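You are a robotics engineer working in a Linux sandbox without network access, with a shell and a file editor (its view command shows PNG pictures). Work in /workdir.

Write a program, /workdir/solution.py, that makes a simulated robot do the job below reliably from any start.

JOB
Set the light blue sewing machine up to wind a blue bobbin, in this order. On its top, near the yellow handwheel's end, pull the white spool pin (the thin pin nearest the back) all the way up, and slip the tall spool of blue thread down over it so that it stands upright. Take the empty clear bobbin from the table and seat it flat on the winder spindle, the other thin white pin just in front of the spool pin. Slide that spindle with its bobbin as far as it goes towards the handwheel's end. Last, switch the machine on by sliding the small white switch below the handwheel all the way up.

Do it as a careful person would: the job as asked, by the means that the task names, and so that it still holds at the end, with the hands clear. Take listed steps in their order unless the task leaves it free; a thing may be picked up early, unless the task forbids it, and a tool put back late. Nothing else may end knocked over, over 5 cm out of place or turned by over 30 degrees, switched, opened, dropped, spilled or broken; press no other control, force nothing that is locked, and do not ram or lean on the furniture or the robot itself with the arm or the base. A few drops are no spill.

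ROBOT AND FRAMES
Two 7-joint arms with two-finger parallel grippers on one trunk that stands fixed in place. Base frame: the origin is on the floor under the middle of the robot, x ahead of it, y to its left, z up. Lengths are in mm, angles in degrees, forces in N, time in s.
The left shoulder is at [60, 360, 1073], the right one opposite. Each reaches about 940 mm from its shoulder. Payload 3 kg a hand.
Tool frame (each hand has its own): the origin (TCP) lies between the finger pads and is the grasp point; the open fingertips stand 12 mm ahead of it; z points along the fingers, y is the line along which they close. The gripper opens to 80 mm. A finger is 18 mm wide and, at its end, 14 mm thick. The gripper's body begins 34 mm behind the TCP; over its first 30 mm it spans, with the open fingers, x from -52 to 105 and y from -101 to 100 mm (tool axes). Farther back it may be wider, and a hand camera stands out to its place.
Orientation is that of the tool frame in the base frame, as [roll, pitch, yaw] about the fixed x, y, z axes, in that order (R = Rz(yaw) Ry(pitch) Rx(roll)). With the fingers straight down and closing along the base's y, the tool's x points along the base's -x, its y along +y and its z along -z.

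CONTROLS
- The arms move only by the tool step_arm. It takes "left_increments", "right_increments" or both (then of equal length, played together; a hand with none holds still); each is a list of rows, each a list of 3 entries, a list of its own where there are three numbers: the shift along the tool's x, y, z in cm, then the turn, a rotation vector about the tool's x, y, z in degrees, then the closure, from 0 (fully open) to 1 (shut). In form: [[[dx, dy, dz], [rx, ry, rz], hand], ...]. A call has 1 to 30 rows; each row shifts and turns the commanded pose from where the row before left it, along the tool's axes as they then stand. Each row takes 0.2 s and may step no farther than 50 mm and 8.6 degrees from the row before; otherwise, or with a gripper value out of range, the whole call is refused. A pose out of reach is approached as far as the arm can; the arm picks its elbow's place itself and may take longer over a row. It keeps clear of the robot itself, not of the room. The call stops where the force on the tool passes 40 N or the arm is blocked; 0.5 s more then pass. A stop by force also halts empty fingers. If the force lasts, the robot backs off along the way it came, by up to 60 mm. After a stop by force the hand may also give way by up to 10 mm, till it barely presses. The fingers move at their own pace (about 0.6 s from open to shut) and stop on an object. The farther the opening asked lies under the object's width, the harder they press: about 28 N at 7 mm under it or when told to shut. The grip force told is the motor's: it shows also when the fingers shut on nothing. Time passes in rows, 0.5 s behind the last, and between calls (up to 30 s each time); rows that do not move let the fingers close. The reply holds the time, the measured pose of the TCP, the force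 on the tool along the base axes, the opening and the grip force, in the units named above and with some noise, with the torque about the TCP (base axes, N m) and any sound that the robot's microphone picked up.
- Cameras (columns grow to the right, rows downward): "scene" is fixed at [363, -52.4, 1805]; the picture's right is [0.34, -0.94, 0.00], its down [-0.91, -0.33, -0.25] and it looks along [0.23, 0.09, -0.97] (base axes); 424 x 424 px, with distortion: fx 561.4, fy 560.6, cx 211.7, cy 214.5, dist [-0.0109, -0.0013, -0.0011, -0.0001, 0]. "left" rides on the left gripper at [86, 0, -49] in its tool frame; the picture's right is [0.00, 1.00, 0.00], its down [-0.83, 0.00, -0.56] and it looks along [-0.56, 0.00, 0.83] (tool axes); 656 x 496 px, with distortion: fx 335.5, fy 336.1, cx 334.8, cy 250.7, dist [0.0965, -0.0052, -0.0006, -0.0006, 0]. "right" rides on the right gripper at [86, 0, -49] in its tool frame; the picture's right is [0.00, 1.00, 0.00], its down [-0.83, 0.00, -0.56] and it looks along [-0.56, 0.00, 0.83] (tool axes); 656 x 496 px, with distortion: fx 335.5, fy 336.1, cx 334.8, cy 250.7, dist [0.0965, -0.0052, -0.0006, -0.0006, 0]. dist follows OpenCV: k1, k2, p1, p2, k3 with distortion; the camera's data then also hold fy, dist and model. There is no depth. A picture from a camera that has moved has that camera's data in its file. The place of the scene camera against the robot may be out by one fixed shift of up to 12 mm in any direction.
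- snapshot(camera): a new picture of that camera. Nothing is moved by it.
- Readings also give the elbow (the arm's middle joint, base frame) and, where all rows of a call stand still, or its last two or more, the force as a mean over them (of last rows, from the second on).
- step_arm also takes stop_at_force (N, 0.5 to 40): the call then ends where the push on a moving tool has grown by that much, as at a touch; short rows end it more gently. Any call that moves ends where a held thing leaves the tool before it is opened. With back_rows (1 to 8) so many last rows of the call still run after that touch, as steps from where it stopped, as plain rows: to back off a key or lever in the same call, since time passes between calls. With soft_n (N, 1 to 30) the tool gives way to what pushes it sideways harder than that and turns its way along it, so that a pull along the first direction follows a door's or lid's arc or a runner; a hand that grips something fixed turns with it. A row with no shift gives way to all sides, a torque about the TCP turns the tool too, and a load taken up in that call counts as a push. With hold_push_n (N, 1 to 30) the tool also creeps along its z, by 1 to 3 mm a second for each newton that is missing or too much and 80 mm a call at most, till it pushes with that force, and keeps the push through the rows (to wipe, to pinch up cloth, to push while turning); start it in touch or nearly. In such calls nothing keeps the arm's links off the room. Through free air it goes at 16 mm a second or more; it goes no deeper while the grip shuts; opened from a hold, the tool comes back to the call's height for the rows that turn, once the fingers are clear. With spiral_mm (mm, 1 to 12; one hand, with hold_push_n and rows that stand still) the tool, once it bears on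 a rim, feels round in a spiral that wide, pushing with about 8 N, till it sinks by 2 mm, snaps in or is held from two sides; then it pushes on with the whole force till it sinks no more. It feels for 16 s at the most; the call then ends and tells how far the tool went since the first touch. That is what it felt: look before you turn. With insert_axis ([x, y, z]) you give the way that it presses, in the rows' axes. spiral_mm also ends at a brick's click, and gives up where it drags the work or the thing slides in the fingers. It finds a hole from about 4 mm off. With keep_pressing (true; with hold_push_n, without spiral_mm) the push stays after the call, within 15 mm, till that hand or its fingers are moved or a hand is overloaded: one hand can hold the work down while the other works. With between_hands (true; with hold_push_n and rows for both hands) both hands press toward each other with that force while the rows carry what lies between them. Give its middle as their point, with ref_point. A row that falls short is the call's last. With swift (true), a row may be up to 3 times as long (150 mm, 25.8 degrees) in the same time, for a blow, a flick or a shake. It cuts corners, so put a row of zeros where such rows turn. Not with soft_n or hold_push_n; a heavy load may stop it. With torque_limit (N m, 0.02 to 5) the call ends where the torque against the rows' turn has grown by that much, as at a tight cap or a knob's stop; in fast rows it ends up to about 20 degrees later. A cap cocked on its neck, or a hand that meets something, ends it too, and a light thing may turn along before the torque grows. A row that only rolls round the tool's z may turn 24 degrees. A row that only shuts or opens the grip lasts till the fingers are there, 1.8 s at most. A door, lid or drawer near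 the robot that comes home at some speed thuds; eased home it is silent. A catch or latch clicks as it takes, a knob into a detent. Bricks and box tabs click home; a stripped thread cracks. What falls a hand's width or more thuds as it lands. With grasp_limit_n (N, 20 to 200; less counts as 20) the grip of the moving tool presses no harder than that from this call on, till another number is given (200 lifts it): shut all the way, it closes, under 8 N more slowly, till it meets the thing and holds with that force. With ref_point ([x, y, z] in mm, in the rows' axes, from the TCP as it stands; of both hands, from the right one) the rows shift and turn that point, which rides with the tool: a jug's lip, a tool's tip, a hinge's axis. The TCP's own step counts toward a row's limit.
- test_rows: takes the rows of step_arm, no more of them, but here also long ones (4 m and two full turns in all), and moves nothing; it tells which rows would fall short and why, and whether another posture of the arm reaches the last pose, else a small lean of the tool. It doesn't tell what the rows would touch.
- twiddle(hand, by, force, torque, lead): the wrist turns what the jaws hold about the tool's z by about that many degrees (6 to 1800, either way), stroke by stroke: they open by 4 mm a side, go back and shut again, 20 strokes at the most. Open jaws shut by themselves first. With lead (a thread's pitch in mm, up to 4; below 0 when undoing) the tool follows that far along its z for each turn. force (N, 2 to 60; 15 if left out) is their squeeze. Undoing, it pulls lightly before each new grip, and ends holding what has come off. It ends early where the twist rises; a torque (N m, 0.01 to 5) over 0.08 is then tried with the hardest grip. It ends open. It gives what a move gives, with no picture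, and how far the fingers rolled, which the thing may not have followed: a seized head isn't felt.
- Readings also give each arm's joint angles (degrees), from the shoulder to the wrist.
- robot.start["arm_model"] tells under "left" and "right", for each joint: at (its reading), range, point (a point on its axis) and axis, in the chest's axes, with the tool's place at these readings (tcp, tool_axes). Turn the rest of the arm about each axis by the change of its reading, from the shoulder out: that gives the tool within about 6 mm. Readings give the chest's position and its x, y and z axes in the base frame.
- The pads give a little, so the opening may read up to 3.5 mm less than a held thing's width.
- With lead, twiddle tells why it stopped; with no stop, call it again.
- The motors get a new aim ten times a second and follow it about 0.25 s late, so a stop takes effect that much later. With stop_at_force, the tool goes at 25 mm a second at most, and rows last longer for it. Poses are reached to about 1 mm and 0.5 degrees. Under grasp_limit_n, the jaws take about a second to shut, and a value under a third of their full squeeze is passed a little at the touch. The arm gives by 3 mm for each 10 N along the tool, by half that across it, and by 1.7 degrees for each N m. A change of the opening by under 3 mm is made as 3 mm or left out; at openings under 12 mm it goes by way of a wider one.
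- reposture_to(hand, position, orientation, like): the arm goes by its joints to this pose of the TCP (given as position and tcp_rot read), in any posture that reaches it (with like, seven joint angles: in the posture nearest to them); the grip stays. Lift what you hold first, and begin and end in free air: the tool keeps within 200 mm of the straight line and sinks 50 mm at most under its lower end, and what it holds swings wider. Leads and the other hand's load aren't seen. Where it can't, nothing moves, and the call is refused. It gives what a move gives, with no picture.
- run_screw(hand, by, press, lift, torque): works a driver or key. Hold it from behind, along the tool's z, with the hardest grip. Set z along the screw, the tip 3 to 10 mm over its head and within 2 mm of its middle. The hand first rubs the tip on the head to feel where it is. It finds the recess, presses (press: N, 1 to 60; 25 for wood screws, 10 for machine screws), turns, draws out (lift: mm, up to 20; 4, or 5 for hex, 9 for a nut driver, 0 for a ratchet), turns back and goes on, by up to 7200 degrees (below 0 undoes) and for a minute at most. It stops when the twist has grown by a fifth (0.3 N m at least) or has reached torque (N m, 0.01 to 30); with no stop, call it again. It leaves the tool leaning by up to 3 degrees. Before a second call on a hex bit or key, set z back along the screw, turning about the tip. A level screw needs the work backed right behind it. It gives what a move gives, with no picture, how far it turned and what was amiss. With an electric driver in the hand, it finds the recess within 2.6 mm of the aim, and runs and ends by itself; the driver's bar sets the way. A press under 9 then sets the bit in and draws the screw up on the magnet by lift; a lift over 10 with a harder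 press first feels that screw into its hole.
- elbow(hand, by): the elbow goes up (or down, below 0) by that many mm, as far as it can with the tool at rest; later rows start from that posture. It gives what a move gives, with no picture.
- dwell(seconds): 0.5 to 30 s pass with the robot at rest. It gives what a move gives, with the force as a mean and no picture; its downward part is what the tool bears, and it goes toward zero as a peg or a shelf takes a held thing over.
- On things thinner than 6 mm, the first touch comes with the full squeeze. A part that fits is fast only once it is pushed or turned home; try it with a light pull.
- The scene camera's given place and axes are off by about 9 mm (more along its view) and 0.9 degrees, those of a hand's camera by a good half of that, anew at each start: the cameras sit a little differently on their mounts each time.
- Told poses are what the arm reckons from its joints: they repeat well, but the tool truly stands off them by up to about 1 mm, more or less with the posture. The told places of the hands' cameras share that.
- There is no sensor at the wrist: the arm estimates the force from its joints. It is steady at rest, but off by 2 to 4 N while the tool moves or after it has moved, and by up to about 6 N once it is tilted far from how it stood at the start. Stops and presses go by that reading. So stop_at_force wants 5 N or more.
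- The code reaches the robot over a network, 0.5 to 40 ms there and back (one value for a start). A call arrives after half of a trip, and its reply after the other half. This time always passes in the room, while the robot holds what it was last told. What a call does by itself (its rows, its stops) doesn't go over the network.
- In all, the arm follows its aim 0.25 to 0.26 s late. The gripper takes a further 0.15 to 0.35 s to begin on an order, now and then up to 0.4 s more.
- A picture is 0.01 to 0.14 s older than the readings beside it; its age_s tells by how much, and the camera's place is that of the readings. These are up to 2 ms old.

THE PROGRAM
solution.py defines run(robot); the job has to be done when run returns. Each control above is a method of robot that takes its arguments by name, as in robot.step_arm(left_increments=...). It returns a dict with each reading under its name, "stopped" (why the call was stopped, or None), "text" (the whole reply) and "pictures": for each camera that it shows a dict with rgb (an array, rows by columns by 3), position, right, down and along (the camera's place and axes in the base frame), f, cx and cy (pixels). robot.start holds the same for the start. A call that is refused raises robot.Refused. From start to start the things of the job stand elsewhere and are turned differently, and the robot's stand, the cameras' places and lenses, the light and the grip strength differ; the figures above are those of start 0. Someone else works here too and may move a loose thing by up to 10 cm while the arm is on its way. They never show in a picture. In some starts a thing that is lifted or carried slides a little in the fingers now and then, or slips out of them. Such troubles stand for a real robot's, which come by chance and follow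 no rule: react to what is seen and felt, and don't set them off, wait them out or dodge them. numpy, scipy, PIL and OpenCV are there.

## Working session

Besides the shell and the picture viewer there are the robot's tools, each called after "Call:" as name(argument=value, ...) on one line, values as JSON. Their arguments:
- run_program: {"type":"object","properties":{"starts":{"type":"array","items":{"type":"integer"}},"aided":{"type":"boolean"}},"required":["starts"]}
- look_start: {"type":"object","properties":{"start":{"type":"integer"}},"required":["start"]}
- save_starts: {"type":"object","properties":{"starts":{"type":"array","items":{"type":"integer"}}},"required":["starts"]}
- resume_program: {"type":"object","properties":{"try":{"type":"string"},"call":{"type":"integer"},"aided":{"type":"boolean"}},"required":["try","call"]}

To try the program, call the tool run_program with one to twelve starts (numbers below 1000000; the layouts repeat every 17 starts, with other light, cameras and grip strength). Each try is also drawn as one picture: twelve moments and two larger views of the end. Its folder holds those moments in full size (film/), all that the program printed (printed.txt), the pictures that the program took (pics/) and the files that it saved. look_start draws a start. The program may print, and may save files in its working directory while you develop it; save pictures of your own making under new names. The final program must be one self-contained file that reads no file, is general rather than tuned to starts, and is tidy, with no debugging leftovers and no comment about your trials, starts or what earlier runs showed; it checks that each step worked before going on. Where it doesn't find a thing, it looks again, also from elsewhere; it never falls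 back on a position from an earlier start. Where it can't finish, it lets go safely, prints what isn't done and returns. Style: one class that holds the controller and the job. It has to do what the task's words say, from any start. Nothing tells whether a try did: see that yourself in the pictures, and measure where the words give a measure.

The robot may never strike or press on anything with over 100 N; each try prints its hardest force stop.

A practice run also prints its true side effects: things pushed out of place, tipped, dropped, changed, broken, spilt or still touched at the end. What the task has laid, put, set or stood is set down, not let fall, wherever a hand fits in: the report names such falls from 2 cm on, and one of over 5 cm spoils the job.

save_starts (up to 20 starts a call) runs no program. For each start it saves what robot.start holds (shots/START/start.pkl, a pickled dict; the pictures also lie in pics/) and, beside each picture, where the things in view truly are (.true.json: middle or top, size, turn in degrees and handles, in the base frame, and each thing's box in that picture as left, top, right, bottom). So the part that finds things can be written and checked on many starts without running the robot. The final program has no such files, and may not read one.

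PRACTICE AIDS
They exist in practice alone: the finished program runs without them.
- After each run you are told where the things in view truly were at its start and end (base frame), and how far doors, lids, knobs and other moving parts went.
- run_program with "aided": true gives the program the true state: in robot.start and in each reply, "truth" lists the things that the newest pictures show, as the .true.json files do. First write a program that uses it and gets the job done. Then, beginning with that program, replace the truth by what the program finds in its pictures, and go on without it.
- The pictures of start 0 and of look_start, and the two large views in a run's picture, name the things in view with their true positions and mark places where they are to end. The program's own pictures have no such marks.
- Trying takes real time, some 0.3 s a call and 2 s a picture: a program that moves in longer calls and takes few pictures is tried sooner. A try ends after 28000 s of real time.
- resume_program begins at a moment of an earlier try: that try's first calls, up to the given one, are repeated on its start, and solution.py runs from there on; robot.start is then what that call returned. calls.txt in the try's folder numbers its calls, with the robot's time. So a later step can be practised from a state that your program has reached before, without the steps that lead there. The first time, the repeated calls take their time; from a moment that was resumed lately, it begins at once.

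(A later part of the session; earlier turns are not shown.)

```bash
cd /workdir && sed -n 1,450p solution.py
```

```text
"""Sets a sewing machine up to wind a blue bobbin.

Every thing is found by laying a model of its outline over a hand camera's picture.
The right hand works the machine's controls, the left hand brings the spool and the bobbin.
Lengths are in mm, angles in degrees, forces in N.
"""
from collections import namedtuple
from contextlib import suppress
from itertools import product
from types import SimpleNamespace

import cv2
import numpy as np
from scipy.spatial import cKDTree
from scipy.spatial.transform import Rotation

UP = np.array([0.0, 0.0, 1.0])

# The machine's frame: origin at the spool pin's foot, x away from the handwheel, y to the front.
# Boxes mark what a hand that comes from above has to keep out of.
MACHINE_HEIGHT = 236.0
MACHINE_BOXES = np.array([[[-59, -26, -300], [214, 86, 16]],  # body
                          [[-85, -12, -300], [-59, 72, 0]],  # handwheel and plugs
                          [[-22, 0, -300], [12, 91, -110]],  # reverse lever
                          [[48, 0, -140], [104, 96, -10]],  # stitch dial
                          [[-55, -15, -300], [15, 35, 46]]], float)  # posts
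PIN_TOP, PIN_TRAVEL = 12.3, 32.0
SPINDLE = np.array([-20.0, 23.0, 0.0])
SPINDLE_SEAT, SPINDLE_TOP, WINDER_TRAVEL = 3.7, 20.9, 6.0
STOPPER = np.array([-45.0, 16.1, 0.0])
SWITCH = np.array([-57.2, 57.3, -133.3])
SWITCH_TRAVEL = 10.0
SPOOL_RADIUS, SPOOL_HEIGHT = 13.0, 44.0
BOBBIN_RADIUS, BOBBIN_HEIGHT = 10.05, 11.6

# The arm and its hand.
SHOULDERS = {"left": np.array([60.0, 360.0, 1073.0]), "right": np.array([60.0, -360.0, 1073.0])}
PARKED = {"left": np.array([670.0, 320.0, 1180.0]), "right": np.array([440.0, -360.0, 1193.0])}
CAMERA = np.array([86.0, 0.0, -49.0])
FINGER_TIP, FINGER_HALF_WIDTH, FULL_GAP = 12.0, 9.0, 80.0
WRIST_BEHIND, WRIST_ASIDE = 207.0, 88.0
LEAST_STRETCH, EASY_STRETCH, MOST_STRETCH = 300.0, 697.0, 706.0
TILT_BACK, TILT_AHEAD = -45, 30  # Beyond these tilts the hand's body or its camera meets the table.
GRIP_PLAY, CROSSING_HEIGHT = 12.0, 150.0
MOST_TRIES, MOST_SEARCHES = 10, 2

# An ink is the mix of red, green and blue that rises across an outline, from inside to outside.
DARK = (0.33, 0.33, 0.33)
BRIGHT = (-0.33, -0.33, -0.33)
WHITE_ON_BLUE = (-1.0, 0.0, 1.0)
CLEAR = (-0.6, 0.0, -0.4)
THREAD = (0.6, 0.6, -0.4)
ANY = (0.0, 0.0, 0.0)

# A convex piece of a model. One with no ink isn't looked for; a solid one hides those listed later.
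Part = namedtuple("Part", "points ink solid", defaults=(None, True))
Outline = namedtuple("Outline", "index first second share pixels normals")
# A loose round thing as seen: top is the direction of its axis, UP where it stands.
Sighting = namedtuple("Sighting", "kind centre top score", defaults=(UP, 0.0))
# How the hand takes a thing: back is how far it stays behind the thing's middle, width what the fingers span.
Grip = namedtuple("Grip", "heading tilt back width")


# ---------------------------------------------------------------- geometry

def turn(rotation_vector):
    return cv2.Rodrigues(np.radians(np.asarray(rotation_vector, float)))[0]


def tool_axes(heading, tilt=0.0):
    """Fingers down and leaning towards the heading, with the camera behind them."""
    return turn(heading * UP) @ turn([0, 180 - tilt, 0])


def unit(vector):
    return vector / np.linalg.norm(vector)


def bearing(vector):
    return np.degrees(np.arctan2(vector[1], vector[0]))


def level(heading):
    return turn(heading * UP)[:, 0]


def wrist_from_shoulder(hand, position, axes):
    return position - WRIST_BEHIND * axes[:, 2] - SHOULDERS[hand]


def stretch(hand, position, axes):
    """How far the forearm's end is from the shoulder, with the hand in this pose."""
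    wrist = wrist_from_shoulder(hand, position, axes)
    return np.hypot(wrist @ axes[:, 2], np.linalg.norm(np.cross(wrist, axes[:, 2])) - WRIST_ASIDE)


def within_reach(hand, position, axes):
    """The position, drawn in on its level so far that the elbow stays bent; a straight one locks."""
    inward = unit((SHOULDERS[hand] - position) * [1, 1, 0])
    drawn = (position + distance * inward for distance in range(400))
    return next((spot for spot in drawn if stretch(hand, spot, axes) < MOST_STRETCH), position)


def lathe(foot, *profile):
    """Points of a body turned about the upright through foot, from (radius, height) pairs."""
    angles = np.linspace(0, 2 * np.pi, 40, endpoint=False)
    ring = np.c_[np.cos(angles), np.sin(angles), np.zeros_like(angles)]
    return np.vstack([foot + radius * ring + height * UP for radius, height in profile])


def box(xs, ys, zs):
    return np.array(list(product(xs, ys, zs)), float)


def placed(parts, origin, axes=np.eye(3)):
    return [part._replace(points=part.points @ axes.T + origin) for part in parts]


# ---------------------------------------------------------------- models

def finger_parts(gap):
    """The side of the fingertips that faces the camera, in the tool frame."""
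    parts = []
    for side in (-1, 1):
        inner, pad, seam, outer = side * (gap / 2 + np.array([-1.0, 2.6, 9.2, 13.8]))
        parts += [Part(box([8.6], [inner, pad], [-8, 12])),
                  Part(box([8.6], [inner, outer], [-9, -5.8])),
                  Part(box([8.6], [seam + side * 3.5, outer + side], [-9, 12])),
                  Part(box([8.6], [inner, seam], [-6.5, 9.85]), DARK, False),
                  Part(box([8.6], [seam, outer], [-6.5, 9.85]), ANY, False)]
    return parts


def finger_covers(gap):
    """What the fingers hide of the picture, in the tool frame."""
    covers = []
    for side in (-1, 1):
        covers.append(box([-9, 9], side * (gap / 2 + np.array([1.8, 14])), [-7, 10.3]))
        covers.append(np.vstack([box([-9, 9], side * (gap / 2 + np.array([9, 16])), [-6]),
                                 box([-11, 11], side * (gap / 2 + np.array([16, 27])), [-34])]))
    return covers


def stopper_parts():
    return [Part(lathe(STOPPER, (6.3, 6.8), (7.47, 8), (7.47, 11.4), (6.3, 12.6)), WHITE_ON_BLUE),
            Part(lathe(STOPPER, (3.4, 0), (3.4, 6.8)))]


def spindle_parts(slide=0.0):
    foot = SPINDLE - [slide, 0, 0]
    return [Part(lathe(foot, (2.7, 3.4), (2.7, SPINDLE_TOP - 1), (1.7, SPINDLE_TOP)), WHITE_ON_BLUE),
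            Part(lathe(foot, (5.97, 2.8), (5.97, 3.4)), WHITE_ON_BLUE)]


def pin_parts(lift=0.0):
    top = PIN_TOP + lift
    return [Part(lathe(0, (2.7, top - 7.7), (2.7, top - 1), (1.7, top)), WHITE_ON_BLUE),
            Part(lathe(0, (2.25, 0), (2.25, top - 7.7)), WHITE_ON_BLUE),
            Part(lathe(0, (5.87, 0.1)), DARK)]


def switch_parts(travel=0.0):
    knob = box([-6.4, 0], [-5, 5], [travel - 5, travel + 5])
    plate = box([0], [-8, 8], [-9.1, 18.9])
    return [Part(knob + SWITCH, BRIGHT), Part(plate + SWITCH, DARK)]


def spool_parts():
    """A spool about its middle, with the end that is seen at +z."""
    end, neck = SPOOL_HEIGHT / 2, SPOOL_HEIGHT / 2 - 2.6
    return [Part(lathe(0, (4, end)), DARK, False),
            Part(lathe(0, (12.95, neck), (12.95, end - 0.2)), ANY),
            Part(lathe(0, (12, -neck), (12, neck)), THREAD),
            Part(lathe(0, (12.95, 0.2 - end), (12.95, -neck)), ANY)]


def bobbin_parts():
    """A bobbin about its middle: two flanges that can be seen through."""
    return [Part(lathe(0, (BOBBIN_RADIUS, side * 4.75), (BOBBIN_RADIUS, side * 5.3)), CLEAR, False)
            for side in (1, -1)]


def wound_bobbin_parts():
    upper, lower = (part._replace(ink=ANY, solid=True) for part in bobbin_parts())
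    return [Part(lathe(0, (3, 5.5)), DARK, False), upper, Part(lathe(0, (8.4, -4.75), (8.4, 4.75)), DARK), lower]


def loaded_spindle_parts(slide=0.0, raised=0.0):
    """The spindle's tip, and the bobbin on it, raised by so much off its seat."""
    seat = SPINDLE + [-slide, 0, SPINDLE_SEAT]
    top = SPINDLE_TOP - SPINDLE_SEAT
    return ([Part(lathe(seat, (2.7, BOBBIN_HEIGHT + 1), (2.7, top - 1), (1.7, top)), ANY, False)]
            + placed(bobbin_parts(), seat + (BOBBIN_HEIGHT / 2 + raised) * UP))


def hand_points(gap):
    """The underside of the hand with its camera and wrist, in the tool frame."""
    across, middle = np.arange(-102, 103, 12), np.arange(-18, 19, 9)
    fingers = np.outer([-1, 1], gap / 2 + np.array([0, 7, 14])).ravel()
    return np.vstack([box([-9, 0, 9], fingers, [-6, FINGER_TIP]),
                      box([-11, 11], [-gap / 2 - 24, gap / 2 + 24], [-22]),
                      box([-20, 0, 20], across, [-34]), box([-30, 30], across, [-70]),
                      box([-52, -38], middle, [-44]), box([-52], middle, [-74]),
                      box([76], middle, [-60]), box([97], middle, [-48]), box([110], middle, [-68]),
                      lathe(0, (55, -120), (60, -200), (60, -270))[::2]])


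def left_arm_points(position, axes, gap):
    """The left hand in a pose, and the forearm's end, which stands out to the sides of the wrist."""
    fingers, wrist = axes[:, 2], wrist_from_shoulder("left", position, axes)
    side = unit(np.cross(wrist - 200 * UP, fingers))
    forearm = lathe([WRIST_ASIDE, 0, 0], (60, -135), (60, 0), (60, 135))[::2] @ [np.cross(side, fingers), fingers, side]
    return np.vstack([position + hand_points(gap) @ axes.T, SHOULDERS["left"] + wrist + forearm])


# ---------------------------------------------------------------- pictures

def make_view(picture):
    axes = np.array([picture["right"], picture["down"], picture["along"]], float).T
    left, _, right = np.linalg.svd(axes)
    lens = np.array([[picture["f"], 0, picture["cx"]],
                     [0, picture.get("fy", picture["f"]), picture["cy"]], [0, 0, 1]], float)
    return SimpleNamespace(eye=np.array(picture["position"], float), axes=left @ right, lens=lens,
                           dist=np.array(picture.get("dist", np.zeros(5)), float),
                           rgb=cv2.GaussianBlur(np.asarray(picture["rgb"], np.float32), (0, 0), 0.7),
                           fields={}, covers=[])


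def project(view, points):
    local = (points - view.eye) @ view.axes
    x, y = (local[..., k] / np.maximum(local[..., 2], 1) for k in (0, 1))
    k1, k2, p1, p2, k3 = view.dist
    r2 = np.minimum(x * x + y * y, 4)
    gain = 1 + r2 * (k1 + r2 * (k2 + r2 * k3))
    bent = np.stack([x * gain + 2 * p1 * x * y + p2 * (r2 + 2 * x * x),
                     y * gain + 2 * p2 * x * y + p1 * (r2 + 2 * y * y)], -1)
    return bent * np.diag(view.lens)[:2] + view.lens[:2, 2]


def onto_plane(view, pixel, point, normal=UP):
    """Where the ray through a pixel meets a plane."""
    flat = cv2.undistortPointsIter(np.array(pixel, float).reshape(1, 1, 2), view.lens, view.dist,
                                   None, None, (cv2.TERM_CRITERIA_COUNT, 20, 0))
    ray = view.axes @ np.append(flat.ravel(), 1)
    return view.eye + ray * ((point - view.eye) @ normal) / (ray @ normal)


def in_picture(view, pixels, margin=4):
    size = np.array(view.rgb.shape[1::-1])
    return np.all((pixels > margin) & (pixels < size - margin), -1)


def sample(image, pixels):
    grid = np.asarray(pixels, np.float32).reshape(-1, pixels.shape[-2], 2)
    values = cv2.remap(image, grid, None, cv2.INTER_CUBIC, borderMode=cv2.BORDER_REPLICATE)
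    return values.reshape(*pixels.shape[:-1], -1)


def hull_of(pixels):
    """Corner indices and outward side normals of the convex hull."""
    corners = cv2.convexHull(pixels.astype(np.float32), returnPoints=False)[:, 0]
    sides = pixels[np.roll(corners, -1)] - pixels[corners]
    lengths = np.maximum(np.linalg.norm(sides, axis=1), 1e-9)
    return corners, lengths, np.c_[sides[:, 1], -sides[:, 0]] / lengths[:, None]


def cover_of(view, points):
    """The sides of the convex patch that the points hide in the picture, as normals and offsets."""
    uv = project(view, points)
    corners, _, normals = hull_of(uv)
    return normals, (uv[corners] * normals).sum(1)


def uncovered(view, pixels, covers, margin):
    seen = in_picture(view, pixels)
    for normals, offsets in covers:
        seen &= (pixels @ normals.T - offsets).max(1) > margin
    return seen


def outlines(view, parts):
    """Points every two pixels along the visible outline of each inked part."""
    covers, found = list(view.covers), []
    for index, part in enumerate(parts):
        uv = project(view, part.points)
        corners, lengths, normals = hull_of(uv)
        if part.ink:
            ends = np.cumsum(lengths)
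            steps = np.arange(1, ends[-1], max(2, ends[-1] / 300))
            side = np.searchsorted(ends, steps)
            share = (1 - (ends[side] - steps) / lengths[side])[:, None]
            first, second = corners[side], np.roll(corners, -1)[side]
            pixels = uv[first] + share * (uv[second] - uv[first])
            seen = uncovered(view, pixels, covers, 1.5)
            if seen.any():
                found.append(Outline(index, *(a[seen] for a in (first, second, share, pixels, normals[side]))))
        if part.solid:
            covers.append((normals, (uv[corners] * normals).sum(1)))
    return found


def direction_field(view, ink):
    """Direction of the picture's edges, of length near 1 at any clear edge (doubled angles for ANY)."""
    if ink not in view.fields:
        smooth = cv2.GaussianBlur(view.rgb, (0, 0), 1.0)
        gx, gy = (cv2.Sobel(smooth, cv2.CV_32F, *order, scale=1 / 8) for order in ((1, 0), (0, 1)))
        if ink == ANY:
            field = np.dstack([(gx * gx - gy * gy).mean(2), (2 * gx * gy).mean(2)])
            field /= ((gx * gx + gy * gy).mean(2) + 6)[..., None]
        else:
            field = np.dstack([gx @ np.float32(ink), gy @ np.float32(ink)])
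            field /= np.linalg.norm(field, axis=2, keepdims=True) + 1.5
        view.fields[ink] = field
    return view.fields[ink]


def agreement(view, parts, radius=0):
    """How well the outline suits the picture (1 at best), for each shift of up to radius pixels."""
    size = 2 * radius + 1
    total, count = np.zeros((size, size), np.float32), 0
    for line in outlines(view, parts):
        ink, (nx, ny) = parts[line.index].ink, line.normals.T
        wanted = np.c_[nx * nx - ny * ny, 2 * nx * ny] if ink == ANY else line.normals
        spots = np.round(line.pixels).astype(int)
        low, high = spots.min(0), spots.max(0) + 1
        stencil = np.zeros((*(high - low)[::-1], 2), np.float32)
        np.add.at(stencil, tuple((spots - low).T[::-1]), wanted)
        window = cv2.warpAffine(direction_field(view, ink), np.c_[np.eye(2), radius - low],
                                (high - low + 2 * radius).tolist(), flags=cv2.INTER_NEAREST)
        total += cv2.matchTemplate(window, stencil, cv2.TM_CCORR)
        count += len(spots)
    return total / max(count, 25)


def score(view, parts):
    return float(agreement(view, parts)[0, 0])


def best_shift(view, parts, anchor, within, normal=UP):
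    """Score and length of the shift along a plane that lays the parts best on the picture."""
    radius = int(np.ceil(within * view.lens[0, 0] / max((anchor - view.eye) @ view.axes[:, 2], 50)))
    _, value, _, spot = cv2.minMaxLoc(agreement(view, parts, radius))
    return value, onto_plane(view, project(view, anchor) + spot - radius, anchor, normal) - anchor


def square(centre, extent, step):
    return centre + box(*[np.arange(-extent, extent + 1, step)] * 2, [0])


def candidates(view, parts_at, centre, extent, most, tile=30):
    """The likeliest spots for a model on the level square round centre, best first."""
    found, spots = [], square(centre, extent, tile)
    for spot in spots[in_picture(view, project(view, spots), 0)]:
        parts = parts_at(spot)
        value, shift = best_shift(view, parts, parts[0].points.mean(0), 0.65 * tile)
        found.append((value, spot + shift))
    places = []
    for _, spot in sorted(found, key=lambda item: -item[0]):
        if len(places) < most and all(np.linalg.norm(spot - other) > 8 for other in places):
            places.append(spot)
    return places


def edge_offsets(view, line, ink, reach):
    """Distance along each normal to the strongest edge within reach, and whether there is one."""
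    steps = np.arange(-reach - 1, reach + 1.1, 0.5)
    rays = line.pixels[:, None] + line.normals[:, None] * steps[:, None]
    along = line.normals[:, None, ::-1] * [1, -1]
    profile = sum(sample(view.rgb, rays + k * along) for k in (-1, 0, 1)) / 3
    slope = profile[:, 2:] - profile[:, :-2]
    slope = np.sqrt((slope ** 2).mean(2)) if ink == ANY else slope @ ink
    before, middle, after, steps = slope[:, :-2], slope[:, 1:-1], slope[:, 2:], steps[2:-2]
    peaks = np.where((middle >= before) & (middle > after), middle, 0)
    best = np.arange(len(peaks)), np.argmax(peaks * np.exp(-0.5 * (steps / reach) ** 2), 1)
    bend = np.minimum(before[best] - 2 * middle[best] + after[best], -1e-6)
    return steps[best[1]] + 0.25 * (before[best] - after[best]) / bend, peaks[best] > 2


def fit(view, model, guess, spread, reaches=(5, 3, 2, 1.5)):
    """The parameters near the guess that put the model's outline on the edges, and their score."""
    guess, spread = np.array(guess, float), np.array(spread, float)
    values = guess.copy()
    for reach in reaches:
        parts = model(values)
        lines = outlines(view, parts)
        if not lines:
            return guess, 0.0
        edges = [edge_offsets(view, line, parts[line.index].ink, reach) for line in lines]
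        offsets, valid = (np.concatenate(column) for column in zip(*edges))

        def advance(nudged):
            moved, shifts = model(nudged), []
            for line in lines:
                uv = project(view, moved[line.index].points)
                pixels = uv[line.first] + line.share * (uv[line.second] - uv[line.first])
                shifts.append(((pixels - line.pixels) * line.normals).sum(1))
            return np.concatenate(shifts)

        slopes = np.stack([advance(values + nudge) / 0.01 for nudge in 0.01 * np.eye(len(values))], 1)
        step = np.zeros_like(values)
        for width in (1.0, 0.5, 0.3, 0.3):
            weights = valid / (1 + ((offsets - slopes @ step) / (width * reach)) ** 2)
            step = np.linalg.solve(slopes.T @ (slopes * weights[:, None]) + np.diag(spread ** -2),
                                   slopes.T @ (weights * offsets) + (guess - values) / spread ** 2)
        values += step
    return values, score(view, model(values))


def blue_patch(view):
    """The middle pixel of the largest light blue patch, or None."""
    pixels = view.rgb.reshape(-1, 3)
    grey = np.median(pixels[pixels.sum(1) > np.median(pixels.sum(1))], 0)
    red, green, blue = np.moveaxis(view.rgb / grey, 2, 0)
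    mask = ((blue > 1.2 * red) & (green > 1.08 * red) & (blue > 0.75)).astype(np.uint8)
    mask = cv2.morphologyEx(mask, cv2.MORPH_CLOSE, np.ones((5, 5), np.uint8))
    _, _, stats, middles = cv2.connectedComponentsWithStats(mask)
    areas = stats[1:, cv2.CC_STAT_AREA]
    return middles[1 + np.argmax(areas)] if areas.size and areas.max() > 1000 else None


def is_bare(view, pixels):
    """Whether each pixel has the table's tint, and no sharper edge near it than the table's own grain."""
    smooth = np.log(cv2.GaussianBlur(view.rgb, (0, 0), 1.0) + 20)
    gx, gy = (cv2.Sobel(smooth, cv2.CV_32F, *order, scale=1 / 8) for order in ((1, 0), (0, 1)))
    strength = cv2.dilate(np.hypot(gx, gy).max(2), np.ones((5, 5), np.uint8))
    colour = sample(smooth, pixels)
    return (sample(strength, pixels)[:, 0] < 0.045) & (np.ptp(colour - np.median(colour, 0), axis=1) < 0.16)


# ---------------------------------------------------------------- loose things

def is_lying(sighting):
    return abs(sighting.top[2]) < 0.5


def seen_axes(view, sighting):
    """The thing's axes, with z at the end and x at the side that face the camera."""
    sight = view.eye - sighting.centre
    end = np.copysign(1, sight @ sighting.top) * sighting.top
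    across = unit(np.cross(end, sight))
    return np.c_[np.cross(across, end), across, end]


def seen_parts(view, sighting):
    return placed(sighting.kind.parts, sighting.centre, seen_axes(view, sighting))


def shows_side(view, sighting):
    return abs(unit(view.eye - sighting.centre) @ sighting.top) < 0.93
```

View /workdir/runs/029_start52/film.png

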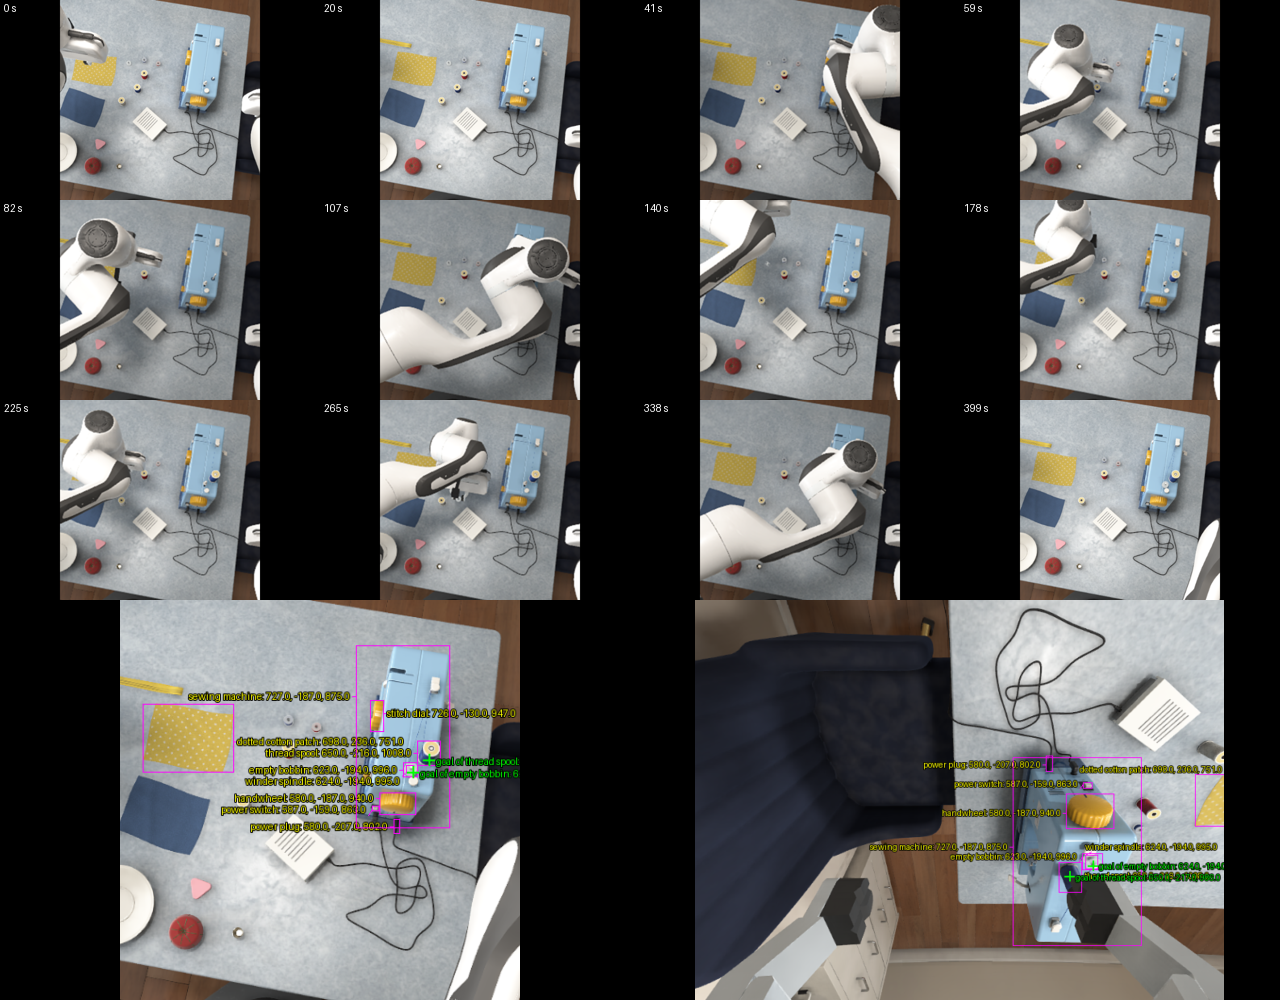

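```bash
cd /workdir && for s in 49 50 51 52 53 54 55 56 57 58 59 60; do echo "== $s"; cat runs/029_start$s/printed.txt; cmp runs/029_start$s/solution.py solution.py; done
```

```text
== 49
The machine is set up to wind the bobbin.
== 50
The machine is set up to wind the bobbin.
== 51
The machine is set up to wind the bobbin.
== 52
Setback: the empty bobbin slipped out
The machine is set up to wind the bobbin.
== 53
The machine is set up to wind the bobbin.
== 54
The machine is set up to wind the bobbin.
== 55
Setback: the empty bobbin slipped out
The machine is set up to wind the bobbin.
== 56
The machine is set up to wind the bobbin.
== 57
The machine is set up to wind the bobbin.
== 58
The machine is set up to wind the bobbin.
== 59
The machine is set up to wind the bobbin.
== 60
Setback: the empty bobbin slipped out
The machine is set up to wind the bobbin.
```

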